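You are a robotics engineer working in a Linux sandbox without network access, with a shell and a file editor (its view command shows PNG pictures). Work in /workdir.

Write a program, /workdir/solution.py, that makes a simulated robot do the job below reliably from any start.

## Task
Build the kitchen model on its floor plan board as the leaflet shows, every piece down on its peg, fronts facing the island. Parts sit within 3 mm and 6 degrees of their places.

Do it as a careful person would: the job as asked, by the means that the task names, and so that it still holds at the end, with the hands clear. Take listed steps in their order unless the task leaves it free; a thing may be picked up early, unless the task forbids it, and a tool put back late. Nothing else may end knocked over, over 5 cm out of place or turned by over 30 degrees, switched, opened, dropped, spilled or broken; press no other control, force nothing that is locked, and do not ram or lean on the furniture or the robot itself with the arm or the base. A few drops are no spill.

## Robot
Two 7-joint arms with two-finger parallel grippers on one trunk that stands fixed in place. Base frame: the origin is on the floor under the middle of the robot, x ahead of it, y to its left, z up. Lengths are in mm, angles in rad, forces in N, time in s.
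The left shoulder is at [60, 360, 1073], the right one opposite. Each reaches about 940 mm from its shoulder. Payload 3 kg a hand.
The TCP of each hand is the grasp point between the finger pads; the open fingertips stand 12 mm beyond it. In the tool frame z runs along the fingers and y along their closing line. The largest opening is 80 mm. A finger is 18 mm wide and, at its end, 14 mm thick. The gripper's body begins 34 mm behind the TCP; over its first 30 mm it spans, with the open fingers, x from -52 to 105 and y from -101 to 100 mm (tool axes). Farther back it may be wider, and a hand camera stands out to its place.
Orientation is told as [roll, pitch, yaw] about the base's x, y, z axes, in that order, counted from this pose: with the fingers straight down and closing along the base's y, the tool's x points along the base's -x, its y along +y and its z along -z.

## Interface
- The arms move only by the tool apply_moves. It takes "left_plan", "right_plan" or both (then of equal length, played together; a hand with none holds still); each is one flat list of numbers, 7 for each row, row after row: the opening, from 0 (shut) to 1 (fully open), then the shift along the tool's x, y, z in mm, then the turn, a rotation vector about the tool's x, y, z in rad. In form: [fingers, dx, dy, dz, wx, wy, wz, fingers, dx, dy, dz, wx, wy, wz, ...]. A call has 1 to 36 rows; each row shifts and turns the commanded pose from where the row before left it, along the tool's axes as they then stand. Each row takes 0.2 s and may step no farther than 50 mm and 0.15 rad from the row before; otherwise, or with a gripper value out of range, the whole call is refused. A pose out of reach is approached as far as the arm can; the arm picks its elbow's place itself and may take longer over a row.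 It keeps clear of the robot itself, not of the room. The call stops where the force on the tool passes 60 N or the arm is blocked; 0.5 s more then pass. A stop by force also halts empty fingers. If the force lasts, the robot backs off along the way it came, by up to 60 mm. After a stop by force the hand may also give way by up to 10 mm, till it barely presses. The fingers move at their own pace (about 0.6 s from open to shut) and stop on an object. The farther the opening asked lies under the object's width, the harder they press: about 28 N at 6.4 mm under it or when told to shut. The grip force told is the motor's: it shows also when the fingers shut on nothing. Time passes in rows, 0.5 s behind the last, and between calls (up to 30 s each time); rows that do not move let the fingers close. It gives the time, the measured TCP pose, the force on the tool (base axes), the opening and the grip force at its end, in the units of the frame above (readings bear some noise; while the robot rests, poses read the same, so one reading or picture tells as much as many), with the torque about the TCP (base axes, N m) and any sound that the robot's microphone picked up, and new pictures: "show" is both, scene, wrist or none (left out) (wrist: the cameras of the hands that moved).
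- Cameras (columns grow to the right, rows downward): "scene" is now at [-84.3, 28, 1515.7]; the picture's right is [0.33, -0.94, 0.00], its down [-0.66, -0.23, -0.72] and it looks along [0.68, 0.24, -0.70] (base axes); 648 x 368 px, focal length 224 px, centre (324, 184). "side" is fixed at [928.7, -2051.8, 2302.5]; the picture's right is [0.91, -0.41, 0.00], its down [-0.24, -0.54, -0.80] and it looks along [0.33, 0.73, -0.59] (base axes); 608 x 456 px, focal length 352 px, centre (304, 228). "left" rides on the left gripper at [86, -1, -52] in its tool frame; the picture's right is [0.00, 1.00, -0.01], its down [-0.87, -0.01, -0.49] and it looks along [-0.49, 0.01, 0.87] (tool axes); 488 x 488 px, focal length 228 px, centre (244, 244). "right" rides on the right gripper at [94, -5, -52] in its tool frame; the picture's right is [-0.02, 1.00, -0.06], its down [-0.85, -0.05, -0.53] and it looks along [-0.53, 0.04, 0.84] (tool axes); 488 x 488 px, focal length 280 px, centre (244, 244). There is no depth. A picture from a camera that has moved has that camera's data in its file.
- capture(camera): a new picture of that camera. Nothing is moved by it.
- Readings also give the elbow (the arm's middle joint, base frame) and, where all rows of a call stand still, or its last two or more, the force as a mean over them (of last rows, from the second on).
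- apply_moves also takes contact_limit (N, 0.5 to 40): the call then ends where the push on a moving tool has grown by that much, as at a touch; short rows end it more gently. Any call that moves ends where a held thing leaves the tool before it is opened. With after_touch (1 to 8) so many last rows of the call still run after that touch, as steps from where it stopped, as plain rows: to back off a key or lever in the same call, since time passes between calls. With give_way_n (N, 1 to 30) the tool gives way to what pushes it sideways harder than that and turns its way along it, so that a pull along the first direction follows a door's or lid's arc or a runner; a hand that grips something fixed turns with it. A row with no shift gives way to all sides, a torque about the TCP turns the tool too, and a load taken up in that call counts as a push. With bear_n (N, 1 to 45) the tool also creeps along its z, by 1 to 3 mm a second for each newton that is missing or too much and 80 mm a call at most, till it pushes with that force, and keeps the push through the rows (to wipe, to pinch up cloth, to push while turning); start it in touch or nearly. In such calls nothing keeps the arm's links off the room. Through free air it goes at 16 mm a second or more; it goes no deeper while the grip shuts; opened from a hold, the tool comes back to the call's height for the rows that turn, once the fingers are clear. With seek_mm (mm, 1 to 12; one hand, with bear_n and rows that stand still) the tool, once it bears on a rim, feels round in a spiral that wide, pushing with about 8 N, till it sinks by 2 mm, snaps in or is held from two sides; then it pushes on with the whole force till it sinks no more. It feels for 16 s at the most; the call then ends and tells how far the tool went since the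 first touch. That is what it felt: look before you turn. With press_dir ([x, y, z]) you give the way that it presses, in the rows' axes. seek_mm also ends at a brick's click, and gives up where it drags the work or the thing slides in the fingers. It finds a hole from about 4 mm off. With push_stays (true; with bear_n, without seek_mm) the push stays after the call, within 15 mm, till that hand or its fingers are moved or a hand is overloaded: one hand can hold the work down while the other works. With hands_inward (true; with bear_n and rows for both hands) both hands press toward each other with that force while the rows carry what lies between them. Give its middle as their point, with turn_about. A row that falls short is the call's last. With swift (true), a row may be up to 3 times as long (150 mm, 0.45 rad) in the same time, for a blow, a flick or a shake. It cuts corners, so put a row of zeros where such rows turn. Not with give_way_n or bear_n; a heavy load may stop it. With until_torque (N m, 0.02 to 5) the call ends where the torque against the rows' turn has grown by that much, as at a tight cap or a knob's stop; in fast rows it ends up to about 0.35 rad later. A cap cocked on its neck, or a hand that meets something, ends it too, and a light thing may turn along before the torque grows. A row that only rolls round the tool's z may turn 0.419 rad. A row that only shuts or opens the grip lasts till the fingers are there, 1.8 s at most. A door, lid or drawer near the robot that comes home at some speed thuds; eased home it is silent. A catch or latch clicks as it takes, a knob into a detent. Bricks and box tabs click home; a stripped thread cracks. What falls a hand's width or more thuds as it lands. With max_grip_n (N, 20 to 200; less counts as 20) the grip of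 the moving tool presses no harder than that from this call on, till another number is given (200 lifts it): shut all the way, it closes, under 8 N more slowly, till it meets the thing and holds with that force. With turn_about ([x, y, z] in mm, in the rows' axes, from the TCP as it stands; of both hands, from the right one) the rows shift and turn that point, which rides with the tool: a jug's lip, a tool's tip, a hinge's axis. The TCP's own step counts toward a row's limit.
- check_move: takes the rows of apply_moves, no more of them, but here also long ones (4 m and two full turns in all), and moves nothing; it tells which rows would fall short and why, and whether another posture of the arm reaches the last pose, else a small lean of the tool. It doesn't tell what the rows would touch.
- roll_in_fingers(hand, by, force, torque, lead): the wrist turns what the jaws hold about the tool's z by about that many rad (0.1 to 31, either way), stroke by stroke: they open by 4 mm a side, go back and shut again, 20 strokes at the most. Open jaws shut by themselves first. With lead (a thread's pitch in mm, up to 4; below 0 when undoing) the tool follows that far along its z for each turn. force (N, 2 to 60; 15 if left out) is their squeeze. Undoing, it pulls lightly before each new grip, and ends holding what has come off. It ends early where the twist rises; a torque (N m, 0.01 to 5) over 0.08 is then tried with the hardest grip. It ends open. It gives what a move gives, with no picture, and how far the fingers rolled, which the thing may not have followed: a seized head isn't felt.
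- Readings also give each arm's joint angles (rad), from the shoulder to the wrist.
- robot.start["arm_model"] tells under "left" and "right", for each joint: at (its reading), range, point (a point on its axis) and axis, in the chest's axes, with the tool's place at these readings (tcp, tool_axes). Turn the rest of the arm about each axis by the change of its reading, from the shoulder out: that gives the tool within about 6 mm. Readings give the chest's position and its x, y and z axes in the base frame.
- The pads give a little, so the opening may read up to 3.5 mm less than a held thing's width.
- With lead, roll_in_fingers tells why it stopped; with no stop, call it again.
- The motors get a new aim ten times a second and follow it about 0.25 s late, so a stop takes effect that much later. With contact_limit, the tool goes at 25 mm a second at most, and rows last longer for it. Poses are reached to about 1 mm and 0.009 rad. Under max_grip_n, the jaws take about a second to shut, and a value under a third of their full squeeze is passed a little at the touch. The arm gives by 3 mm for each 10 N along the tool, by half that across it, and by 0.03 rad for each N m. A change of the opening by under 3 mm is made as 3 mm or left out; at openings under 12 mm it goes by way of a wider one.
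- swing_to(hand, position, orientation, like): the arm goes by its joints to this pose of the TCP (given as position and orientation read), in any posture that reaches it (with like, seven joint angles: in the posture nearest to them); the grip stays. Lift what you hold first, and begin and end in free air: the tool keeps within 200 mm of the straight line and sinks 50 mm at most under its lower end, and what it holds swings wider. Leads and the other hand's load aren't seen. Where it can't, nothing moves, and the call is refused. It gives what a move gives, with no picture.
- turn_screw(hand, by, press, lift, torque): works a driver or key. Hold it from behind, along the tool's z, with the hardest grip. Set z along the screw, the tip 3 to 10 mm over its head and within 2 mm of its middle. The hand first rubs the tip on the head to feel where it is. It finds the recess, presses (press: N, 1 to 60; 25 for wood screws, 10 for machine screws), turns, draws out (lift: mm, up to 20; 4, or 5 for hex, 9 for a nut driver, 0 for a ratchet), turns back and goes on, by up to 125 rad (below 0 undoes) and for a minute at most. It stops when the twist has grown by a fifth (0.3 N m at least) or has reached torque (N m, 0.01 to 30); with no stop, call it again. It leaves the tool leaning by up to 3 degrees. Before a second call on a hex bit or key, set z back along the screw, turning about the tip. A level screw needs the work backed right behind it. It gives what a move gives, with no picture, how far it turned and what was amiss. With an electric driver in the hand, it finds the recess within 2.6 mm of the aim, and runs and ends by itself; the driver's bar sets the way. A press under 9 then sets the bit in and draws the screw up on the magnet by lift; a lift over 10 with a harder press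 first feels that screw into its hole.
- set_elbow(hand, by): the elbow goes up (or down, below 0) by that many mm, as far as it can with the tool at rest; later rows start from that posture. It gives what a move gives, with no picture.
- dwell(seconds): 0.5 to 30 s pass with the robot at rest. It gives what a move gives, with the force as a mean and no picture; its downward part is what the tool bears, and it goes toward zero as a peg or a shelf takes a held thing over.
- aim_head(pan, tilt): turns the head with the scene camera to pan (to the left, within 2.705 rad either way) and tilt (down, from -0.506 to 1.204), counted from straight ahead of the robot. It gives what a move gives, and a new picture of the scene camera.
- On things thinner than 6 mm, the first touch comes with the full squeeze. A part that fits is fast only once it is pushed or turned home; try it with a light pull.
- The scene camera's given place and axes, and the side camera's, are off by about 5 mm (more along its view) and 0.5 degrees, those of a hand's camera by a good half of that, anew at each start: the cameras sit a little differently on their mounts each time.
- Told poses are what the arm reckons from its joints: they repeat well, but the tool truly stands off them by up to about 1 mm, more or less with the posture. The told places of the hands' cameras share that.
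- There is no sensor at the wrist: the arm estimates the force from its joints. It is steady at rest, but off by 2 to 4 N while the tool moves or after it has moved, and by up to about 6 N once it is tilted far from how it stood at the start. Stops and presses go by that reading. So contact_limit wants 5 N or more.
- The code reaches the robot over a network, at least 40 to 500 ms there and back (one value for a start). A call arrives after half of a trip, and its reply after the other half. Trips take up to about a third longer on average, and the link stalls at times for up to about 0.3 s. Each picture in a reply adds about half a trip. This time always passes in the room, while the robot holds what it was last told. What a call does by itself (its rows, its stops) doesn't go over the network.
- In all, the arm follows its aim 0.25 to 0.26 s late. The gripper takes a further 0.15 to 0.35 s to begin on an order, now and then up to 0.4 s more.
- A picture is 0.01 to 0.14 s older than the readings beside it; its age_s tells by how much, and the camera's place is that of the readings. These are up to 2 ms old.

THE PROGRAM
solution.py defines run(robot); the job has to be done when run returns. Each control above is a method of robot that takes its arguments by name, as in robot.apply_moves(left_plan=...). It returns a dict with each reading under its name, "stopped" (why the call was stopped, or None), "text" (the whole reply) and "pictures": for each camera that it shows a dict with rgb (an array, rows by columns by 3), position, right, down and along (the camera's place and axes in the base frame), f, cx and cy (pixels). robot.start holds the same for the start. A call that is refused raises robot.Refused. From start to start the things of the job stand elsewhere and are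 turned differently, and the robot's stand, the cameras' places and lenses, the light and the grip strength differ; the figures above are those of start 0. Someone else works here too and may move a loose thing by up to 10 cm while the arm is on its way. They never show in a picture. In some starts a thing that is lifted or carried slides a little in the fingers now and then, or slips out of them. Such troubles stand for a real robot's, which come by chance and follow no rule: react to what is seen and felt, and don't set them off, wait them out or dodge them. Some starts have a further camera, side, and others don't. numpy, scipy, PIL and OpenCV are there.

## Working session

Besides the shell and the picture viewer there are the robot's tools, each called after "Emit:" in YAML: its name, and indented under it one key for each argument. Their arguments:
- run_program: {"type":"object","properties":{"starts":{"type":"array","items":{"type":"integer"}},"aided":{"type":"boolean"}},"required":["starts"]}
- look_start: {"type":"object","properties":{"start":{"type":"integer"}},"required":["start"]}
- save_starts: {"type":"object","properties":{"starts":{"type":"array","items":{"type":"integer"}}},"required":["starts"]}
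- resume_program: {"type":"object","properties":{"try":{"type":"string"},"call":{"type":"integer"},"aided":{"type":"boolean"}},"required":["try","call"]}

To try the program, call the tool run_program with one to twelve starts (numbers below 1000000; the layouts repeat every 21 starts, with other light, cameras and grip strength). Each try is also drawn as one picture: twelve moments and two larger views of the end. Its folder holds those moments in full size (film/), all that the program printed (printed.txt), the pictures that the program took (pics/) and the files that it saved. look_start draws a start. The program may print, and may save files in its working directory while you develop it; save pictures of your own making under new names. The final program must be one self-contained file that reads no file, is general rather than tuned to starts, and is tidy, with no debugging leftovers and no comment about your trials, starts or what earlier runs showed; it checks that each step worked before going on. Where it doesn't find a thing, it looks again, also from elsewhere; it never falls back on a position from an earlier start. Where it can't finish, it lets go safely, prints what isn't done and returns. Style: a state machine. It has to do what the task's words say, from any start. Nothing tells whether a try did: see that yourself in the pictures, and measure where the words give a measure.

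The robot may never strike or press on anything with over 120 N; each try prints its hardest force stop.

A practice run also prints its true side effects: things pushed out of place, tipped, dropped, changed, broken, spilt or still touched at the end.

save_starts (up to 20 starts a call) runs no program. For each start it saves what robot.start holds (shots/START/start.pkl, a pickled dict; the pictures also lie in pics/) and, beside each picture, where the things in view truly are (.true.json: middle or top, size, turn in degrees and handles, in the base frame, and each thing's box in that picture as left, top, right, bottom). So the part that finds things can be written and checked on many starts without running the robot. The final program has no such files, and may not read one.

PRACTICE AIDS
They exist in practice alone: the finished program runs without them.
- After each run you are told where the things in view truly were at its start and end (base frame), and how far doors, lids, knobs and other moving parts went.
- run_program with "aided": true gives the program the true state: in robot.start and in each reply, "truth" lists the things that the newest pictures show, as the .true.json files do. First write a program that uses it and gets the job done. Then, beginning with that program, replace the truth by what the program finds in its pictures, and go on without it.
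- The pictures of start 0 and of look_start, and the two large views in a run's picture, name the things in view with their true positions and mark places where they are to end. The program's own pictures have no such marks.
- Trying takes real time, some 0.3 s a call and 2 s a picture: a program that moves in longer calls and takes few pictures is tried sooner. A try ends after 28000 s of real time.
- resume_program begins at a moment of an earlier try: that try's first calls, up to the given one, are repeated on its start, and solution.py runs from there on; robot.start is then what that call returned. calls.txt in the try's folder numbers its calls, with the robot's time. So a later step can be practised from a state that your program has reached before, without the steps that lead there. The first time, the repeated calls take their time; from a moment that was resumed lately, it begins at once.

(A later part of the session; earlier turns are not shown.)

```bash
cd /workdir/dev && cat src/40_arm.py src/50_grips.py
```

```text
# ---------------------------------------------------------------- arms

UPPER_ARM, FOREARM, WRIST_OFFSET, HAND_LENGTH = 326.6, 392.8, 88.0, 207.0
SPAN = (222.0, 714.0)           # shoulder to wrist, folded and stretched
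TWIST = 2.72                    # usable turn of the last joint to either side of its middle
FULL_GAP = 80.0
DETOURS = ((0, 0), (15, 0), (30, 0), (50, 0), (70, 0), (95, 0), (120, 0), (145, 0), (30, 90), (80, 90), (140, 90),
           (80, 180), (140, 180), (220, 0), (220, 120), (320, 0), (400, 100))     # up, and back towards the robot
LINK_RADIUS, LINK_MARGIN = 58.0, 14.0


class Trouble(Exception):
    """A step didn't go as planned."""


class NoWay(Trouble):
    """The arm can't get to a pose."""


class Arm:
    """One arm: its readings, its commanded pose, its reach and the room that it takes."""

    def __init__(self, robot, hand):
        self.robot, self.hand = robot, hand
        self.side = 1.0 if hand == "left" else -1.0
        self.model = {key: np.array(value) for key, value in robot.start["arm_model"][hand].items()}
        self.chest = pose(robot.start["chest position"])
        self.shoulder = apply(self.chest, self.model["point"][0])
        self.read(robot.start)
        self.aim, self.opening = self.tool, min(self.gap, FULL_GAP)
        self.mount = np.zeros(6)
        self.lens = inv(self.tool) @ Shot(self.picture(), self.mount, self.tool, Boxes()).told

    def read(self, reply):
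        R = Rotation.from_euler("xyz", reply[self.hand + "_orientation"]).as_matrix() @ FINGERS_DOWN
        self.tool = pose(reply[self.hand + "_position"], R)
        self.gap = reply[self.hand + "_finger_gap"]
        self.force = np.array(reply[self.hand + "_wrist_force"])
        self.joints = np.array(reply[self.hand + "_joint angles"])
        self.reply = reply  #DEV
        self.stopped, self.text = reply["stopped"], reply["text"]

    def picture(self):
        return self.robot.capture(camera=self.hand)["pictures"][self.hand]

    def shoot(self):
        return Shot(self.picture(), self.mount, self.tool, hand_boxes(self.gap)[:5].grown(2.5).at(self.tool))

    def preview(self, tool, like):
        """A shot without a picture of its own, to tell what the camera would see from that tool pose."""
        camera = tool @ self.lens
        picture = dict(rgb=like.rgb, position=camera[:3, 3], right=camera[:3, 0], down=camera[:3, 1],
                       along=camera[:3, 2], f=like.f, cx=like.centre[0], cy=like.centre[1])
        return Shot(picture, self.mount, tool, hand_boxes(FULL_GAP)[:5].grown(2.5).at(tool))

    def follow(self, waypoints, pace=45.0, turn=0.14, opening=None, rest=1, **options):
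        """Moves through the waypoints at that pace per row; tells whether the move ran without a stop."""
        if opening is not None:
            self.opening = float(np.clip(opening, 0, FULL_GAP))
        steps, at = [], self.aim
        for target in waypoints:
            distance, angle = apart(at, target)
            count = int(np.ceil(max(distance / pace, angle / turn) - 1e-4))
            steps += [between(at, target, (i + 1) / count) for i in range(count)]
            at = target
        steps += [at] * max(rest, not steps)
        for first in range(0, len(steps), 36):
            rows, passed = [], [self.aim] + steps[first:first + 36]
            for step in steps[first:first + 36]:
                change = inv(self.aim) @ step
                rows += [self.opening / FULL_GAP, *change[:3, 3], *rotvec(change[:3, :3])]
                self.aim = step
            self.read(self.robot.apply_moves(**{self.hand + "_plan": [float(v) for v in rows]}, **options))
            distance, angle = apart(self.aim, self.tool)
            if self.stopped or distance > 8 or angle > 0.08:
                self.aim = nearest_on(passed, self.tool) if "row's line" in str(self.stopped) else self.tool
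                return False
        return True

    def wrist(self, tools):
        """Where the hand hangs from the wrist, and the way from there to the wrist's middle."""
        along = tools[..., :3, 2]
        root = tools[..., :3, 3] - HAND_LENGTH * along
        back = self.shoulder - root
        return root, unit(back - along * np.sum(back * along, -1, keepdims=True))

    def span(self, tools):
        root, way = self.wrist(tools)
        return np.linalg.norm(root + WRIST_OFFSET * way - self.shoulder, axis=-1)

    def lean_and_heading(self, tools):
        """Splits orientations into a lean off the plumb line and a heading within the last joint's range."""
        along, across = tools[..., :3, 2], tools[..., :3, 0]
        level = -across[..., :2] - along[..., :2] * (across[..., 2:] / np.maximum(1 - along[..., 2:], 1e-6))
        middle = self.easy_heading(tools)
        heading = middle + wrap(np.arctan2(level[..., 1], level[..., 0]) - middle)
        return unit(np.cross(-UP, along)) * np.arccos(np.clip(-along[..., 2:], -1, 1)), heading

    def easy_heading(self, tools):
        out = tools[..., :3, 3] - HAND_LENGTH * tools[..., :3, 2] - self.shoulder
        return np.arctan2(out[..., 1], out[..., 0]) - self.side * np.pi / 4

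    def twist(self, tools):
        return np.abs(self.lean_and_heading(tools)[1] - self.easy_heading(tools))

    def reaches(self, tools, spare=0.0):
        span = self.span(tools)
        return (span > SPAN[0] + spare) & (span < SPAN[1] - spare) & (self.twist(tools) < TWIST)

    def within_reach(self, tool):
        """The pose, shifted level towards or away from the shoulder as far as the arm needs."""
        for _ in range(4):
            span = self.span(tool)
            excess = span - np.clip(span, SPAN[0] + 1, SPAN[1] - 1)
            if abs(excess) < 0.2:
                break
            tool = shifted(tool, -excess * unit((self.wrist(tool)[0] - self.shoulder) * [1, 1, 0]))
        return tool

    def chain(self, joints):
        """The tool pose at these joint angles, the Jacobian (m, rad), and each joint's axis and point."""
        R, shift, axes, points = np.eye(3), self.chest[:3, 3], np.zeros((7, 3)), np.zeros((7, 3))
        for i, turn in enumerate(joints - self.model["at"]):
            axes[i], points[i] = R @ self.model["axis"][i], R @ self.model["point"][i] + shift
            step = rot(axes[i] * turn)
            R, shift = step @ R, step @ (shift - points[i]) + points[i]
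        tool = pose(R @ self.model["tcp"] + shift, R @ self.model["tool_axes"].T)
        return tool, np.vstack([np.cross(axes, tool[:3, 3] - points).T / 1000, axes.T]), axes, points

    def solve(self, joints, target):
        """The nearest joint angles that put the tool at a pose close by, or None."""
        low, high = self.model["range"].T
        free = np.ones(7)
        for _ in range(8):
            tool, slopes, _, _ = self.chain(joints)
            turn = cv2.Rodrigues(target[:3, :3] @ tool[:3, :3].T)[0].ravel()
            error = np.concatenate([(target[:3, 3] - tool[:3, 3]) / 1000, turn])
            if np.abs(error).max() < 4e-4:
                return joints
            slopes = slopes * free
            wanted = joints + slopes.T @ np.linalg.solve(slopes @ slopes.T + 1e-5 * np.eye(6), error)
            joints = np.clip(wanted, low + 0.01, high - 0.01)
            free *= joints == wanted
        return None

    def link_room(self, joints, obstacles):
        """How far the arm's links, taken as balls, stay from the obstacles."""
        _, _, axes, points = self.chain(joints)
        elbow, wrist = points[3], points[4]
        forearm = axes[4] * np.sign(axes[4] @ (elbow - wrist))
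        balls = np.array([points[2], elbow + 45 * axes[3], elbow - 45 * axes[3], wrist + 320 * forearm,
                          wrist + 220 * forearm, wrist + 110 * forearm - self.side * 60 * axes[5],
                          wrist - self.side * 72 * axes[5], wrist])
        return obstacles.distances(balls).min() - LINK_RADIUS

    def swivel(self, joints):
        """How far the elbow stands beside the upright plane through shoulder and wrist."""
        points = self.chain(joints)[3]
        return (points[3] - points[0]) @ unit(np.cross(UP, points[4] - points[0]))

    def postures(self, joints, obstacles):
        """This posture, then those that the elbow can swing to while the tool rests, the most upright first."""
        if abs(self.swivel(joints)) < 110:
            yield joints
        tool, found = self.chain(joints)[0], [joints]
        need = min(LINK_MARGIN, self.link_room(joints, obstacles) - 3)
        for sense in (-1, 1):
            q, way = joints, sense * np.linalg.svd(self.chain(joints)[1])[2][-1]
            for _ in range(10):
                idle = np.linalg.svd(self.chain(q)[1])[2][-1]
                way = idle * np.sign(idle @ way)
                q = self.solve(np.clip(q + 0.25 * way, *self.model["range"].T), tool)
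                if q is None or self.link_room(q, obstacles) < need or abs(q[2]) > max(1.5, abs(joints[2])):
                    break
                found.append(q)
        yield from sorted(found, key=lambda q: abs(self.swivel(q)) + 40 * abs(q[2]) + 30 * abs(q[4])
                          - 1.5 * min(self.link_room(q, obstacles), 70))

    def track(self, joints, way, obstacles):
        """The postures in which the arm would follow the way, as far as it reaches and stays clear."""
        need, passed = min(LINK_MARGIN, self.link_room(joints, obstacles) - 1), []
        for tool in way:
            joints = self.solve(joints, tool)
            if joints is None or self.link_room(joints, obstacles) < need:
                break
            passed.append(joints)
        return passed

    def legs(self, joints, way, obstacles, beyond=()):
        """Splits a way into legs (posture to start in, poses, last posture) that keep the links clear, or None.

        The poses beyond its end have to be open to the arm without a further change of posture.
        """
        legs = []
        while len(legs) < 5:
            best = (joints, [])
            for posture in self.postures(joints, obstacles):
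                passed = self.track(posture, [*way, *beyond], obstacles)
                if len(passed) == len(way) + len(beyond):
                    return legs + [(posture, way, passed[-1])]
                best = max(best, (posture, passed), key=lambda option: len(option[1]))
            count = min(len(best[1]) - 1, len(way))
            if count < 1:
                break
            joints = best[1][count - 1]
            legs.append((best[0], way[:count], joints))
            way = way[count:]
        return None

    def take_posture(self, joints):
        """Swings the elbow in small steps, so that the tool stays where it is."""
        start = self.joints
        count = int(np.ceil(np.abs(joints - start).max() / 0.4 - 0.15))
        orientation = Rotation.from_matrix(self.aim[:3, :3] @ FINGERS_DOWN).as_euler("xyz")
        for i in range(count):
            like = start + (joints - start) * (i + 1) / count
            self.read(self.robot.swing_to(hand=self.hand, position=self.aim[:3, 3].tolist(),
                                          orientation=orientation.tolist(), like=like.tolist()))
            log("swing", self.hand, like, self.joints, apart(self.aim, self.tool), self.text.split("\n")[0])  #DEV

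    def travel(self, goal, body, obstacles, beyond=(), pace=45.0):
        """Goes to the goal by a clear way, ready for the poses beyond it."""
        way = self.route(self.aim, goal, body, obstacles)
        legs = way and self.legs(self.joints, way, obstacles, beyond)
        if not legs:
            log("no way", way is None, self.aim[:3, 3], goal[:3, 3], self.joints)  #DEV
            raise NoWay(f"the {self.hand} arm has no clear way")
        for posture, poses, _ in legs:
            self.take_posture(posture)
            if poses and not self.confirms(poses):
                raise NoWay(f"the {self.hand} arm doesn't reach")
            if poses and not self.follow(poses, pace):
                raise Trouble(f"the {self.hand} arm was stopped on its way: {self.stopped}")

    def confirms(self, waypoints):
        """Asks the robot whether it can follow the waypoints from where it stands."""
        keep = np.unique(np.linspace(0, len(waypoints) - 1, min(36, len(waypoints))).round().astype(int))
        rows, at = [], self.aim
        for i in keep:
            change = inv(at) @ waypoints[i]
            rows += [self.opening / FULL_GAP, *change[:3, 3], *rotvec(change[:3, :3])]
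            at = waypoints[i]
        try:
            return "fall short" not in self.robot.check_move(**{self.hand + "_plan": [float(v) for v in rows]})["text"]
        except self.robot.Refused:
            return False

    def body(self, gap):
        """The hand with its camera and bracket, in the tool frame."""
        camera = Boxes.spanning((-14, 14, -14, 14, -27, 1)).at(self.lens)
        bracket = Boxes.spanning((30, self.lens[0, 3], -12, 12, -100, self.lens[2, 3] - 16))
        return hand_boxes(gap) + camera + bracket

    def wrist_boxes(self, tools):
        root, way = self.wrist(tools)
        frames = tools.copy()
        frames[:, :3] = np.stack([way, np.cross(tools[:, :3, 2], way), tools[:, :3, 2], root], -1)
        return Boxes.spanning((30, 150, 56 * self.side, -120 * self.side, -70, 55)).at_each(frames)

    def sweep(self, start, goal, step=30.0):
        """Poses from start to goal that turn the hand the way round that its last joint allows."""
        (lean0, heading0), (lean1, heading1) = self.lean_and_heading(start), self.lean_and_heading(goal)
        travel = goal[:3, 3] - start[:3, 3]
        turn = np.hypot(heading1 - heading0, np.linalg.norm(lean1 - lean0))
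        count = max(1, int(np.ceil(max(np.linalg.norm(travel) / step, turn / 0.125))))
        return [pose(start[:3, 3] + k * travel,
                     rot(lean0 + k * (lean1 - lean0)) @ rot_z(heading0 + k * (heading1 - heading0)) @ FINGERS_DOWN)
                for k in np.arange(1, count + 1) / count]

    def clearances(self, tools, body, obstacles, far=24.0):
        """How far the hand, with what it holds, and the wrist stay from the obstacles at each pose."""
        hand = body.at_each(tools).gaps(obstacles, far).reshape(len(tools), len(body) * len(obstacles))
        return np.hstack([hand, self.wrist_boxes(tools).gaps(obstacles, far)]).min(1, initial=far)

    def route(self, start, goal, body, obstacles, margin=14.0):
        """The lowest way from start to goal that keeps the body clear, or None."""
        ends = np.array([start, goal])
        rooms = self.clearances(ends, body, obstacles)
        floor = max(start[2, 3], goal[2, 3])
        for rise, pull in DETOURS:
            corners = [shifted(end, (floor + rise - end[2, 3]) * UP) for end in ends]
            if pull:
                corners[1:1] = [shifted(corner, pull * unit([-1, -0.5 * self.side, 0])) for corner in corners]
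            corners = [start] + [self.within_reach(corner) for corner in corners] + [goal]
            way = [self.within_reach(tool) for a, b in zip(corners, corners[1:])
                   if max(apart(a, b)) > 0.01 for tool in self.sweep(a, b, 42.0)][:-1] + [goal]
            tools = np.array(way + [between(a, b, 0.5) for a, b in zip([start] + way, way)])
            away = np.linalg.norm(tools[:, None, :3, 3] - ends[:, :3, 3], axis=2)
            aside = (np.linalg.norm(tools[:, None, :2, 3] - ends[:, :2, 3], axis=2)
                     + 70 * np.linalg.norm(tools[:, None, :3, :3] - ends[:, :3, :3], axis=(2, 3)))
            need = np.minimum(margin, (rooms - 1.5 + 0.4 * aside + 0.2 * np.maximum(away - 130, 0)).min(1))
            if np.all(self.clearances(tools, body, obstacles, margin) >= need):
                return way
        return None

    def viewpoints(self, point, turns, distances, body, obstacles):
        """Clear poses with one of these orientations from which the camera has the point in its picture."""
        rays = unit([[u, v, 1] for u in (-0.35, 0, 0.35) for v in (-0.45, -0.15, 0.12)]) @ self.lens[:3, :3].T
        tools = np.array([pose(point - R @ (distance * ray + self.lens[:3, 3]), R)
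                          for R in turns for distance in distances for ray in rays])
        tools = tools[self.reaches(tools, 8) & (tools[:, 0, 3] > 250)]
        return tools[self.clearances(tools, body, obstacles) > 18]


# ---------------------------------------------------------------- grips

PAD = np.array([[x, z] for x in np.linspace(-8, 8, 7) for z in np.linspace(-5.5, 11.5, 18)])
FLIP = pose(R=rot_z(np.pi))
FINGER_PLAY = 7.0       # how much wider than a piece the fingers open at least


def grip_zones(name):
    """Pairs of opposite faces to hold a piece by: closing axis, span of the part between them, and a cost."""
    if name in CABINETS:
        half, height = CABINETS[name][0] / 2, CABINETS[name][1]
        return [(axis, (-half, half, -DEPTH / 2, DEPTH / 2, 0, height), 0) for axis in range(3)]
    if name in STOOLS:
        return [(0, (-10, 10, -5, 5, 31, 38), 0), (0, (-9.5, 9.5, -5, 5, 0, 6), 2), (2, (-7, 7, -7, 7, 0, 38), 1)]
    return {"wall": [(1, (-49, 49, -22, 8, 68, TALL), 0), (1, (-49, 49, -8, 8, 0, 64), 0.3),
                     (2, (-49, 49, -22, -8, 68, TALL), 1)],
            "island": [(1, (-38, 38, -22, 22, 0, 43), 0), (0, (27.5, 38, -11, 11, 36.5, 43), 1),
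                       (2, (-38, 38, -22, 22, 0, 43), 1)],
            "slab": [(0, (-17.5, 17.5, 8.5, 20.5, 10.5, 15), 0.5), (1, (-9, 9, 8.5, 20.5, 10.5, 15), 1),
                     (1, (-9, 9, -28.5, 28.5, 1, 12), 0), (2, (-26, 26, -9, 6, 0, 10.5), 1)],
            "hob": [(axis, (-25, 25, -12, 12, 0, 9), 0) for axis in range(3)],
            "bowl": [(0, (-9, 9, -5, 5, 3, 15), 0), (2, (-6, 6, -6, 6, 0, 15), 1)]}[name]


def zone_grips(axis, span):
    """Tool poses in the piece's frame that put the pads on a zone, and the share of the pad that bears."""
    plane = [i for i in range(3) if i != axis]
    low, high = span[plane].T
    spots = [[(a + b) / 2] + [end + way * inset for inset in (8, 20) if b - a > 2 * inset + 9
                              for end, way in ((a, 1), (b, -1))] for a, b in zip(low, high)]
    for angle, spot in itertools.product(np.radians(np.arange(0, 360, 15)), itertools.product(*spots)):
        along = np.zeros(3)
        along[plane] = np.cos(angle), np.sin(angle)
        R = np.array([np.cross(np.eye(3)[axis], along), np.eye(3)[axis], along]).T
        sideways, ahead = R[plane, 0], R[plane, 2]
        room = np.where(ahead > 0, high - spot, spot - low) - 9 * np.abs(sideways) - 1.0
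        limits = (np.abs(ahead) > 0.6) & ((high - low > 12) | (np.abs(ahead) >= np.abs(ahead).max()))
        tcp = span.mean(1)
        tcp[plane] = spot + ahead * (min(9, *(room[limits] / np.abs(ahead[limits]))) - 12)
        pad = tcp[plane] + PAD @ [sideways, ahead]
        yield pose(tcp, R), np.all((pad > low) & (pad < high), 1).mean()


def hand_costs(arm, tools, gap, obstacles, floor):
    """How awkward each tool pose is for the arm; infinite where the hand has no room."""
    body = arm.body(gap)
    hands = body.at_each(tools)
    gaps = hands.gaps(obstacles, 14.0).min(1, initial=14.0).reshape(-1, len(body))
    heights = (hands.centres[:, 2] - hands.extents()[:, 2] - floor).reshape(-1, len(body))
    fingers, rest = gaps[:, :4].min(1), np.minimum(gaps, heights)[:, 4:].min(1)
    rest = np.minimum(rest, arm.wrist_boxes(tools).gaps(obstacles, 14.0).min(1, initial=14.0))
    span = arm.span(tools)
    costs = (2.0 * np.arccos(np.clip(-tools[:, 2, 2], -1, 1)) + np.maximum(0, 8 - fingers) / 5 + (14 - rest) / 8
             + 0.12 * arm.twist(tools) ** 2 + np.maximum(0, 20 - np.minimum(span - SPAN[0], SPAN[1] - span)) / 20)
    return np.where((fingers > 0.8) & (rest > 3.5) & (heights.min(1) > 0.5) & arm.reaches(tools), costs, np.inf)


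class Grips:
    """The ways to hold one piece."""

    def __init__(self, name, shape, scale):
        self.shape = shape
        turns = turns_alike(name)
        self.alike = np.array([pose(R=rot_z(2 * np.pi * i / turns)) for i in range(turns)])
        rows = []
        for axis, span, cost in grip_zones(name):
            span = np.reshape(span, (3, 2)) * scale
            width = np.ptp(span[axis])
            if width < FULL_GAP - 12:
                poses, bearing = map(np.array, zip(*zone_grips(axis, span)))
                rows += [(T @ turn, width, cost + 1.5 * (1 - share / bearing.max())) for turn in (np.eye(4), FLIP)
                         for T, share in zip(poses, bearing) if share > 0.45 * bearing.max()]
        self.poses, self.widths, self.costs = map(np.array, zip(*rows))
        self.fitting = {}

    def fit(self, arm, down):
        """Which grips leave the hand clear of the piece itself, also as it leaves it against the way down."""
        key = arm.hand, *np.round(down * 2)
        if key not in self.fitting:
            boxes = Boxes.union(self.shape.boxes.at(pose(depth * unit(key[1:]))) for depth in (0, 20, 45))
            fits = np.zeros(len(self.poses), bool)
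            for width in set(self.widths):
                pick, body = self.widths == width, arm.body(width + 6)
                gaps = body.at_each(self.poses[pick]).gaps(boxes, 4.0).min(1).reshape(-1, len(body))
                fits[pick] = (gaps[:, :4].min(1) > 0.3) & (gaps[:, 4:].min(1) > 3)
            self.fitting[key] = fits
        return self.fitting[key]

    def rate(self, arm, places, obstacles, floor, among=True):
        """The cost of each grip (infinite where the arm can't) and its tool pose, for the piece at each place.

        The places differ only by a turn about the upright.
        """
        tools = np.asarray(places)[:, None, None] @ (self.alike[:, None] @ self.poses)
        usable = self.fit(arm, -places[0][2, :3]) & among & (tools[..., 2, 2] < -0.45) & (np.abs(tools[..., 2, 1]) < 0.72)
        usable[usable] = arm.reaches(tools[usable]) & arm.reaches(shifted(tools[usable], 50 * UP))
        costs = np.full(usable.shape, np.inf)
        middle = apply(places[0], self.shape.middle)
        for width in set(self.widths[usable.any((0, 1))]):
            pick = usable & (self.widths == width)
            chosen = tools[pick]
            lever = np.sum(np.cross(middle - chosen[:, :3, 3], UP) * chosen[:, :3, 1], 1)
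            costs[pick] = hand_costs(arm, chosen, width + FINGER_PLAY, obstacles, floor) + np.abs(lever) / 15
        best = np.arange(len(places))[:, None], costs.argmin(1), np.arange(len(self.poses))
        return costs[best] + self.costs, tools[best]

    def rate_tilted(self, arm, T, tilt, obstacles, floor):
        """The same for a hand that leans sideways and tips the piece towards itself: costs, first and last poses."""
        square = T @ self.alike[0] @ self.poses
        costs, entries, tools = np.full(len(square), np.inf), square.copy(), square.copy()
        roll, side = pose(R=rot([tilt, 0, 0])), -np.sign(tilt)
        level = self.fit(arm, -T[2, :3]) & (square[:, 2, 2] < -0.6) & (np.abs(square[:, 2, 1]) < 0.1)
        for width in set(self.widths[level]):
            pick, gap = level & (self.widths == width), tilted_gap(width, tilt)
            entries[pick] = square[pick] @ pose((0, side * (width / 2 + 3), 12)) @ roll @ pose((0, -side * gap / 2, -12))
            for i in np.flatnonzero(pick):
                turned = nudged(T, np.concatenate([np.zeros(3), tilt * square[i, :3, 0]]))
                tools[i] = shifted(turned, (self.lowest(T) - self.lowest(turned)) * UP) @ self.poses[i]
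            costs[pick] = np.maximum(hand_costs(arm, entries[pick], gap, obstacles, floor),
                                     hand_costs(arm, tools[pick], width + FINGER_PLAY, obstacles, floor))
        return costs + self.costs + 1 + 5 * abs(tilt), entries, tools

    def lowest(self, T):
        return apply(T, self.shape.hull)[:, 2].min()


def tilted_gap(width, tilt):
    return min(FULL_GAP, (width + FINGER_PLAY) / np.cos(tilt) + 50 * abs(tilt))
```

```bash
cd /workdir/dev && cat src/60_scene.py src/65_plan.py src/70_job.py ds.py t11.py ed.py par.sh build.sh
```

```text
# ---------------------------------------------------------------- what is where

class Scene:
    """The table, the board and the pieces, as last seen."""

    def __init__(self, table, board, scale):
        self.table = shifted(table, (board[2, 3] - table[2, 3]) * UP)
        self.scale, self.kit, self.floor = scale, kit_at(scale), board[2, 3]
        self.leaflet = self.table @ pose((50, LEAFLET_Y, 0))
        self.poses, self.seated = {"board": board}, []

    @property
    def board(self):
        return self.poses["board"]

    def loose(self):
        return [name for name in ORDER if name in self.poses and name not in self.seated]

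    def seat(self, name):
        """Where a piece belongs, going by the thing that carries it."""
        base = CARRIERS[name] if CARRIERS.get(name) in self.seated else "board"
        own = inv(SEATS.get(base, np.eye(4))) @ SEATS[name]
        return self.poses[base] @ pose(own[:3, 3] * self.scale, own[:3, :3])

    def boxes(self, name, T=None):
        return self.kit[name].boxes.at(self.poses[name] if T is None else T)

    def middle(self, name):
        return apply(self.poses[name], self.kit[name].middle)

    def pieces(self, *without):
        return Boxes.union(self.boxes(name) for name in self.poses if name not in ("board", *without))

    def screens(self, *without):
        """What can hide a piece from a camera."""
        return self.pieces(*without) + LEAFLET.at(self.leaflet)

    def things(self, *without):
        """All that stands on or around the table."""
        return ROOM.at(self.table) + LEAFLET.grown(6).at(self.leaflet) + self.boxes("board") + self.pieces(*without)

    def top(self, height=0.0):
        """The table top, with a layer of that height on it."""
        x, y = np.array(TABLE_SIZE) / 2
        return Boxes.spanning((-x, x, -y, y, -40, height)).at(self.table)

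    def floor_at(self, points):
        """The height of the table or the board under the points."""
        inside = np.abs(apply(inv(self.board), points)[..., :2]) < self.kit["board"].size[:2] / 2
        return self.floor + inside.all(-1) * BOARD_TOP * self.scale


# ---------------------------------------------------------------- planning

STOP_COST, BLOCKER_COST = 4.0, 6.0      # of setting a piece down on the way, and of moving another one aside


class Move:
    """One pick and place. Without a target, the piece goes to its seat."""

    def __init__(self, name, arm, grip, width, entry, tool, target):
        self.name, self.arm, self.grip, self.width = name, arm, grip, width
        self.entry, self.tool, self.target = entry, tool, target    # where the fingers go down, and where they shut


class Planner:
    """Finds the next move for a piece. Its lists of grips hold the left arm's, then the right arm's."""

    def __init__(self, scene, arms):
        self.scene, self.arms = scene, arms
        self.grips = {name: Grips(name, scene.kit[name], scene.scale) for name in ORDER}
        self.setbacks = []      # tool poses that didn't work out

    def rate(self, name, places, obstacles, among=True):
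        among = np.split(np.broadcast_to(among, 2 * len(self.grips[name].poses)), 2)
        rated = [self.grips[name].rate(arm, places, obstacles, self.scene.floor, pick)
                 for arm, pick in zip(self.arms, among)]
        return (np.hstack([costs + self.reluctance(arm, tools) for arm, (costs, tools) in zip(self.arms, rated)]),
                np.hstack([tools for _, tools in rated]))

    def reluctance(self, arm, tools):
        return sum((5 * ramp(np.linalg.norm((tools - tool) * [60, 60, 60, 1], axis=(-2, -1)), 50, 10)
                    for hand, tool in self.setbacks if hand == arm.hand), np.zeros(tools.shape[:-2]))

    def fixtures(self, name):
        """What will be in the way for certain when it is the piece's turn."""
        scene = self.scene
        return scene.things(name, *scene.loose()) + Boxes.union(
            scene.boxes(other, scene.seat(other)) for other in ORDER[:ORDER.index(name)] if other not in scene.seated)

    def picks(self, name, obstacles, tilting):
        """The cost of each grip where the piece is now, with the poses to go down to and to shut at."""
        T, grips = self.scene.poses[name], self.grips[name]
        costs, tools = (rows[0] for rows in self.rate(name, [T], obstacles))
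        entries = tools.copy()
        for tilt in (-0.2, 0.2, -0.4, 0.4, -0.6, 0.6) if tilting else ():
            rated = [grips.rate_tilted(arm, T, tilt, obstacles, self.scene.floor) for arm in self.arms]
            tilted, starts, ends = map(np.concatenate, zip(*rated))
            tilted += np.concatenate([self.reluctance(arm, part[1]) for arm, part in zip(self.arms, rated)])
            better = tilted < costs
            costs[better], entries[better], tools[better] = tilted[better], starts[better], ends[better]
        return costs, entries, tools

    def hindrance(self, name, points):
        """How much the piece, left at each point, would be in the way of those that come before it."""
        scene, total = self.scene, np.zeros(len(points))
        for other in ORDER[:ORDER.index(name)]:
            if other in scene.loose():
                for T in (scene.poses[other], scene.seat(other)):
                    higher = scene.floor + scene.kit[name].size[2] > scene.boxes(other, T).top() + 20
                    total += ramp(np.linalg.norm(points[:, :2] - T[:2, 3], axis=1), 165 if higher else 80, 60)
        return 2 * total

    def spots(self, name, count, staying):
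        """Free points of the table or the board to set a piece down on, and a cost for each."""
        scene, shape = self.scene, self.scene.kit[name]
        radius = np.linalg.norm(shape.size[:2]) / 2
        half = np.array(TABLE_SIZE) / 2 - radius - 20
        points = apply(scene.table, level_grid(-half, half, 15, 0)).reshape(-1, 3)
        points[:, 2] = scene.floor_at(points)
        rim = np.abs((np.abs(apply(inv(scene.board), points)[:, :2]) - scene.kit["board"].size[:2] / 2).max(1))
        things = scene.screens(name) + scene.boxes("board")[1:] + ROOM.at(scene.table)
        room = np.minimum(things.distances(points + 4 * UP), rim + 4) - radius
        heads = things.distances(points + (shape.size[2] + 36) * UP)
        tools = np.array([pose(point + shape.size[2] * UP, FINGERS_DOWN) for point in points])
        reach = sum(ramp(arm.span(tools), SPAN[1] + 60, SPAN[1] - 10) for arm in self.arms)
        detour = sum(np.linalg.norm(points - T[:3, 3], axis=1) for T in (scene.poses[name], scene.seat(name)))
        edge = ramp((np.abs(apply(inv(scene.table), points)[:, :2]) - half).max(1), -60, 0)
        costs = ramp(room, 35, 8) + edge + detour / 500 + staying * self.hindrance(name, points)
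        order = np.where((room > 8) & (reach > 0), costs + 2 * ramp(heads, 120, 40) - reach, np.inf)
        for _ in range(count):
            i = order.argmin()
            if np.isfinite(order[i]):
                yield points[i], costs[i]
            order[np.linalg.norm(points - points[i], axis=1) < 65] = np.inf

    def stops(self, name, turns, count, among, avoid=None):
        """Places to set a piece down at, the cost of each, and the cost of each grip there."""
        scene, shape = self.scene, self.scene.kit[name]
        things, places, costs, rows = scene.things(name), [], [], [np.zeros((0, 2 * len(self.grips[name].poses)))]
        others = scene.screens(name) + scene.boxes("board")[1:] + (avoid or Boxes()).grown(8)
        for (point, cost), R in itertools.product(self.spots(name, count, avoid is not None), turns):
            alike = turns_alike(name) if abs(R[2, 2]) > 0.99 else 1
            turned = [shape.resting(rot_z(yaw) @ R, point) for yaw in np.arange(0, 6.2 / alike, np.pi / 6)]
            nearby = others + scene.boxes("board")[:int(point[2] < scene.floor + 1)]
            turned = [T for T in turned if shape.boxes.at(T).gap(nearby, 10) > 8]
            if turned:
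                places, costs = places + turned, costs + [cost + STOP_COST] * len(turned)
                rows.append(self.rate(name, turned, things, among)[0])
        return places, np.array(costs), np.concatenate(rows)

    def route(self, name, picks, seats, avoid):
        """The first move of the cheapest way to the seat or, with boxes to avoid, to a place clear of them."""
        costs, entries, tools = picks
        to_go, targets = np.where(avoid is None, seats, np.inf), [None] * len(seats)
        handy = cheapest(costs) | cheapest(seats)
        for turns, count, among in (([np.eye(3)], 14, handy), (standing_turns(name), 5, True)):
            if (costs + to_go).min() < (7 if among is handy else np.inf):
                break
            places, extras, table = self.stops(name, turns, count, among, avoid)
            if not places:
                continue
            later = np.minimum((table + seats).min(1), table.min(1) + 2 * STOP_COST + 2)
            values = extras + np.where([avoid is not None and upright(T) for T in places], later, np.inf)
            for _ in range(3):
                values = np.minimum(values, (table + to_go).min(1) + extras)
                options = table + values[:, None]
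                for i in np.flatnonzero(options.min(0) < to_go):
                    to_go[i], targets[i] = options[:, i].min(), places[options[:, i].argmin()]
        i, grips = (costs + to_go).argmin(), self.grips[name]
        side, grip = divmod(i, len(grips.poses))
        if np.isfinite(costs[i] + to_go[i]):
            log("route", name, HANDS[side], costs[i], to_go[i], six(grips.poses[grip]), targets[i] is not None and six(targets[i]))  #DEV
            return Move(name, self.arms[side], grips.poses[grip], grips.widths[grip], entries[i], tools[i], targets[i])
        return None

    def blockers(self, name, costs, tools):
        """For the grips that the fewest loose pieces stand in the way of: those pieces and the room the hand needs."""
        scene, grips, options = self.scene, self.grips[name], {}
        for i in np.argsort(costs)[:min(150, np.isfinite(costs).sum())]:
            side, grip = divmod(i, len(grips.poses))
            arm = self.arms[side]
            hand = arm.body(grips.widths[grip] + FINGER_PLAY).at(tools[i]) + arm.wrist_boxes(tools[i:i + 1])
            names = self.touching(hand, name)
            options.setdefault(names, (costs[i] + BLOCKER_COST * len(names), names, hand))
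        return [option[1:] for option in sorted(options.values(), key=lambda option: option[0])[:4]]

    def touching(self, boxes, name):
        return tuple(other for other in self.scene.loose() if other != name and self.scene.boxes(other).gap(boxes, 6) < 4)

    def clearing(self, options, waiting):
        """A move that takes a piece out of the room that a hand needs."""
        for names, room in options if len(waiting) < 4 else ():
            for name in names if not set(names) & set(waiting) else ():
                move = self.plan(name, room, waiting)
                if move:
                    return move
        return None

    def plan(self, name, avoid=None, waiting=()):
        """The next move towards seating a piece or, with boxes to avoid, towards leaving it clear of them."""
        scene, waiting = self.scene, (*waiting, name)
        things, fixed = scene.things(name), scene.things(name, *scene.loose())
        seats = self.rate(name, [scene.seat(name)], things if avoid is None else self.fixtures(name))[0][0]
        if avoid is None:
            room = scene.boxes(name, scene.seat(name))
            if self.touching(room, name):
                return self.clearing([(self.touching(room, name), room)], waiting)
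            if not np.isfinite(seats).any():
                costs, tools = self.rate(name, [scene.seat(name)], fixed)
                return self.clearing(self.blockers(name, costs[0], tools[0]), waiting)
        if name == "wall" and face_down(scene.poses[name]):
            return None
        for tilting in (False, True):
            picks = self.picks(name, things, tilting)
            move = np.isfinite(picks[0]).any() and self.route(name, picks, seats, avoid)
            move = move or self.clearing(self.blockers(name, *self.picks(name, fixed, tilting)[:2]), waiting)
            if move:
                return move
        return None

    def next_move(self):
        """Frees what the next piece would shut in, then goes on with that piece."""
        scene = self.scene
        name = next(name for name in ORDER if name not in scene.seated)
        fixed = scene.things(*scene.loose())
        built = fixed + scene.boxes(name, scene.seat(name))
        for other in scene.loose():
            if other != name and np.linalg.norm(scene.middle(other) - scene.seat(name)[:3, 3]) < 350:
                before, after = (self.picks(other, things, False)[0].min() for things in (fixed, built))
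                move = after > max(before + 1, 5) and self.plan(other, scene.boxes(other).grown(30))
                if move:
                    return move
        return self.plan(name)


def cheapest(costs, count=16):
    """Marks each arm's cheapest grips."""
    return np.concatenate([part <= np.sort(part)[count] for part in np.split(costs, 2)]) & np.isfinite(costs)


def face_down(T):
    return T[2, 1] > 0.85


# ---------------------------------------------------------------- the job

class Job:
    def __init__(self, robot):
        self.robot = robot
        self.arms = [Arm(robot, hand) for hand in HANDS]
        self.mounts = [arm.mount for arm in self.arms]
        self.scene, self.shots, self.surveyed = None, [], False

    def other(self, arm):
        return self.arms[arm is self.arms[0]]

    def headroom(self):
        """What an empty hand keeps clear of when it only looks: anything that a piece could fill."""
        return self.scene.things() + self.scene.top(TALL * self.scene.scale)

    def park(self, arm):
        home = pose((300, arm.side * 340, 1330), FINGERS_DOWN)
        if apart(arm.aim, home)[0] > 5:
            arm.travel(home, arm.body(arm.opening), self.scene.things() + self.scene.top())

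    def overview(self):
        for arm in self.arms:
            arm.follow([shifted(arm.aim, (1140 - arm.aim[2, 3]) * UP), pose((380, arm.side * 330, 1140), FINGERS_DOWN)],
                       opening=FULL_GAP)
        for arm, views in zip(self.arms, (((380, 330, 0, 0.15), (520, 330, -0.7, 0)),
                                          ((380, -100, 0, 0.15), (560, -120, 0.7, 0)))):
            for x, y, heading, lean in views:
                arm.follow(arm.sweep(arm.aim, pose((x, y, 1140), rot_z(heading) @ rot([0, lean, 0]) @ FINGERS_DOWN), 45))
                self.shots.append(arm.shoot())
        merit, board, scale = find_board(self.shots)
        table = guess_table(self.shots, board)
        table, _ = fit_pose(self.shots, TABLE, table, 1, LEAFLET.at(table), [20, 20, 0, 0, 0, 0.05], (6, 4, 3))
        self.scene = Scene(table, board, scale)
        log("overview", merit, six(board), scale, six(table))  #DEV

    def calibrate(self):
        scene, close = self.scene, []
        for arm in self.arms[::-1]:
            self.park(self.other(arm))
            body, out = arm.body(FULL_GAP), scene.board[:3, 3] - arm.shoulder
            azimuth = np.arctan2(out[1], out[0])
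            for heading, pitch, roll in ((0, 0, 0), (0, -0.55, 0), (1.3, -0.45, 0), (0, 0, 0.45), (0, 0.25, -0.4),
                                         (-1.4, -0.45, 0), (-2.8, -0.35, 0)):
                turns = [rot_z(azimuth) @ rot([roll * arm.side, pitch - more, 0]) @ rot_z(heading * arm.side)
                         @ FINGERS_DOWN for more in (0, 0.2, 0.4)]
                views = arm.viewpoints(scene.board[:3, 3], turns, (270, 310, 360, 420), body, self.headroom())
                for view in views[:2]:
                    try:
                        arm.travel(view, body, self.headroom())
                    except NoWay as trouble:
                        log(trouble)  #DEV
                        continue
                    close.append(arm.shoot())
                    break
                log("cal", arm.hand, heading, pitch, roll, len(views), arm.joints)  #DEV
        scene.board, scene.scale = fit_board(close, scene.board, scene.scale, Boxes(), (8, 6, 4))
        self.shots += close
        scene.board, scene.scale = fit_board(self.shots, scene.board, scene.scale, Boxes(), (5, 4, 3, 2, 1.5, 1.5),
                                             self.mounts)
        log("calibrated", agreement(close, BOARD, scene.board, scene.scale), six(scene.board), scene.scale, self.mounts)  #DEV
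from lib import *
import pickle
def load(s):
    return pickle.load(open(f'/workdir/data/{s}.pkl','rb'))
SS=[*range(1,11),*range(12,22)]
def calibrated(s):
    d=load(s)
    mounts={h:np.zeros(6) for h in HANDS}
    shots=[Shot(l['pic'],mounts[l['h']],l['tool'],hand_boxes(80)[:5].grown(2.5).at(l['tool'])) for l in d['log']]
    import os
    f=f'/workdir/data/cal{s}.pkl'
    if os.path.exists(f):
        B,sc,m=pickle.load(open(f,'rb'))
        for h in HANDS: mounts[h][:]=m[h]
    else:
        t=d['truth']['floor plan board']
        B,sc=fit_board(shots,tpose(t),t['size'][0]/270,Boxes(),(4,3,2,1.5,1.5),list(mounts.values()))
        dz=t['foot_top_z'][0]-B[2,3];B=shifted(B,dz*UP)
        for h in HANDS:
            sh=[x for x,l in zip(shots,d['log']) if l['h']==h][-1]
            mounts[h][:3]+=sh.told[:3,:3].T@UP*dz
        pickle.dump((B,sc,mounts),open(f,'wb'))
    d.update(shots=shots,board=B,scale=sc,mounts=mounts)
    return d
def crop(shot,c,half,size=240):
    """virtual camera looking at c, upright"""
    e=shot.eye;z=unit(c-e);x=unit(np.cross(z,UP));y=np.cross(z,x)
    u=(np.arange(size)+.5-size/2)/(size/2)*half
    P=c+u[None,:,None]*x+u[:,None,None]*y
    px=shot.project(P).astype(np.float32)
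    return cv2.remap(shot.rgb,px,None,cv2.INTER_CUBIC)
NAMES={"corner block":"corner","narrow cabinet block":"narrow cabinet","drawer block":"drawers","dishwasher block":"dishwasher","sink block":"sink","wide cabinet block":"wide cabinet","microwave block":"microwave","fridge block":"fridge","oven block":"oven","pantry block":"pantry","cupboard wall block":"wall","island block":"island","model island slab":"slab","hob block":"hob","model bowl piece":"bowl","model stool piece":"stool","peg rest":"rest","floor plan board":"board"}
def tpose(t): return pose((t['centre'][0],t['centre'][1],t['foot_top_z'][0]),rot_z(np.radians(t['yaw'])))
def tbox(t):
    w,dd,h=t['size']; return Boxes.spanning((-w/2,w/2,-dd/2,dd/2,0,h)).at(tpose(t))
class Rb:
    def __init__(s,d): s.start=d['start'];s.d=d
    def capture(s,camera): return dict(pictures={camera:s.pic(camera)})
    def pic(s,h):
        l=[l for l in s.d['log'] if l['h']==h][0]
        R = Rotation.from_euler("xyz", s.start[h + "_orientation"]).as_matrix() @ FINGERS_DOWN
        T=pose(s.start[h+'_position'],R)@inv(l['tool']);p=dict(l['pic'])
        p['position']=apply(T,p['position'])
        for k in('right','down','along'):p[k]=T[:3,:3]@p[k]
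        return p
TT=pickle.load(open('/workdir/data/tables.pkl','rb'))
def true_poses(truth,sc):
    P={};st=list(STOOLS)
    for t in truth:
        n=NAMES.get(t['name'])
        if n is None or t['tilt']>5: continue
        T=tpose(t)
        if n=='wall': T=T@pose((0,7*sc,0))
        if n=='stool':
            if not st: continue
            n=st.pop()
        P[n]=T
    return P
def reshot(d):
    s=Shot.__new__(Shot);s.__dict__.update(d);s._channels={};s._likeness={};s.white=np.percentile(s.rgb[::8, ::8], 60, axis=(0, 1));b=Boxes();b.__dict__.update(d['blockers']);s.blockers=b;return s
def runlog(name):
    d=pickle.load(open(f'/workdir/runs/{name}/log.pkl','rb'));d['shots']=[(t,reshot(s)) for t,s in d['shots']];return d
from ds import *
def scene_of(s):
    d=load(s);B,sc,m=pickle.load(open(f'/workdir/data/cal{s}.pkl','rb'))
    S=Scene(TT[s],B,sc);S.poses=pickle.load(open(f'/workdir/data/poses{s}.pkl','rb'));S.leaflet=pickle.load(open(f'/workdir/data/leaf{s}.pkl','rb'))
    for n,T in true_poses(d['truth'].values(),sc).items():
        if n in ORDER[:-2] or n=='rest': T[2,3]=S.floor;S.poses[n]=T
    return S,[Arm(Rb(d),h) for h in HANDS]
if __name__=='__main__':
  LOG[0]=open('/tmp/t11_%s.log'%sys.argv[1],'w')
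  for s in [int(x) for x in sys.argv[1:]]:
    S,arms=scene_of(s);P=Planner(S,arms);out=[];t=time.time();log('=====',s)
    for k in range(45):
        if len(S.seated)==17: break
        n=ORDER[len(S.seated)]
        if n=='wall' and face_down(S.poses[n]): S.poses[n]=S.seat(n);S.seated.append(n);continue
        m=P.next_move()
        if not m: out.append(n.upper()+'!!');S.poses[n]=S.seat(n);S.seated.append(n);continue
        tl=apart(m.entry,m.tool)[0]>.01
        if m.target is None: S.poses[n]=S.seat(n);S.seated.append(n);out+=[n[:4]+'~']*int(tl)
        else: S.poses[m.name]=m.target;out.append(m.name[:4]+'~'*int(tl)+('' if m.name==n else '<'+n[:3]))
    print(s,k,round(time.time()-t),' '.join(out),flush=True)
def sub(p,*pairs):
    p='/workdir/dev/src/'+p;s=open(p).read()
    for a,b in zip(pairs[::2],pairs[1::2]):
        assert s.count(a)==1,(p,s.count(a),a)
        s=s.replace(a,b)
    open(p,'w').write(s)
def cut(p,a,b,new):
    """replace from marker a up to (not incl.) marker b (None = end)"""
    p='/workdir/dev/src/'+p;s=open(p).read();assert s.count(a)==1,(p,s.count(a),a)
    i=s.index(a);j=len(s) if b is None else s.index(b,i+1)
    open(p,'w').write(s[:i]+new+s[j:])
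#!/bin/sh
export OMP_NUM_THREADS=1 OPENBLAS_NUM_THREADS=1
(timeout 570 python3 $1 1 2 3 4 5 6 7 8 9 10 > /tmp/a.txt 2>&1 &  timeout 570 python3 $1 12 13 14 15 16 17 18 19 20 21 > /tmp/b.txt 2>&1; wait); cat /tmp/a.txt /tmp/b.txt | grep -v '^  File "/nix' | cut -c1-${2:-400}
#!/bin/sh
cd /workdir/dev; cat src/*.py > lib.py
```

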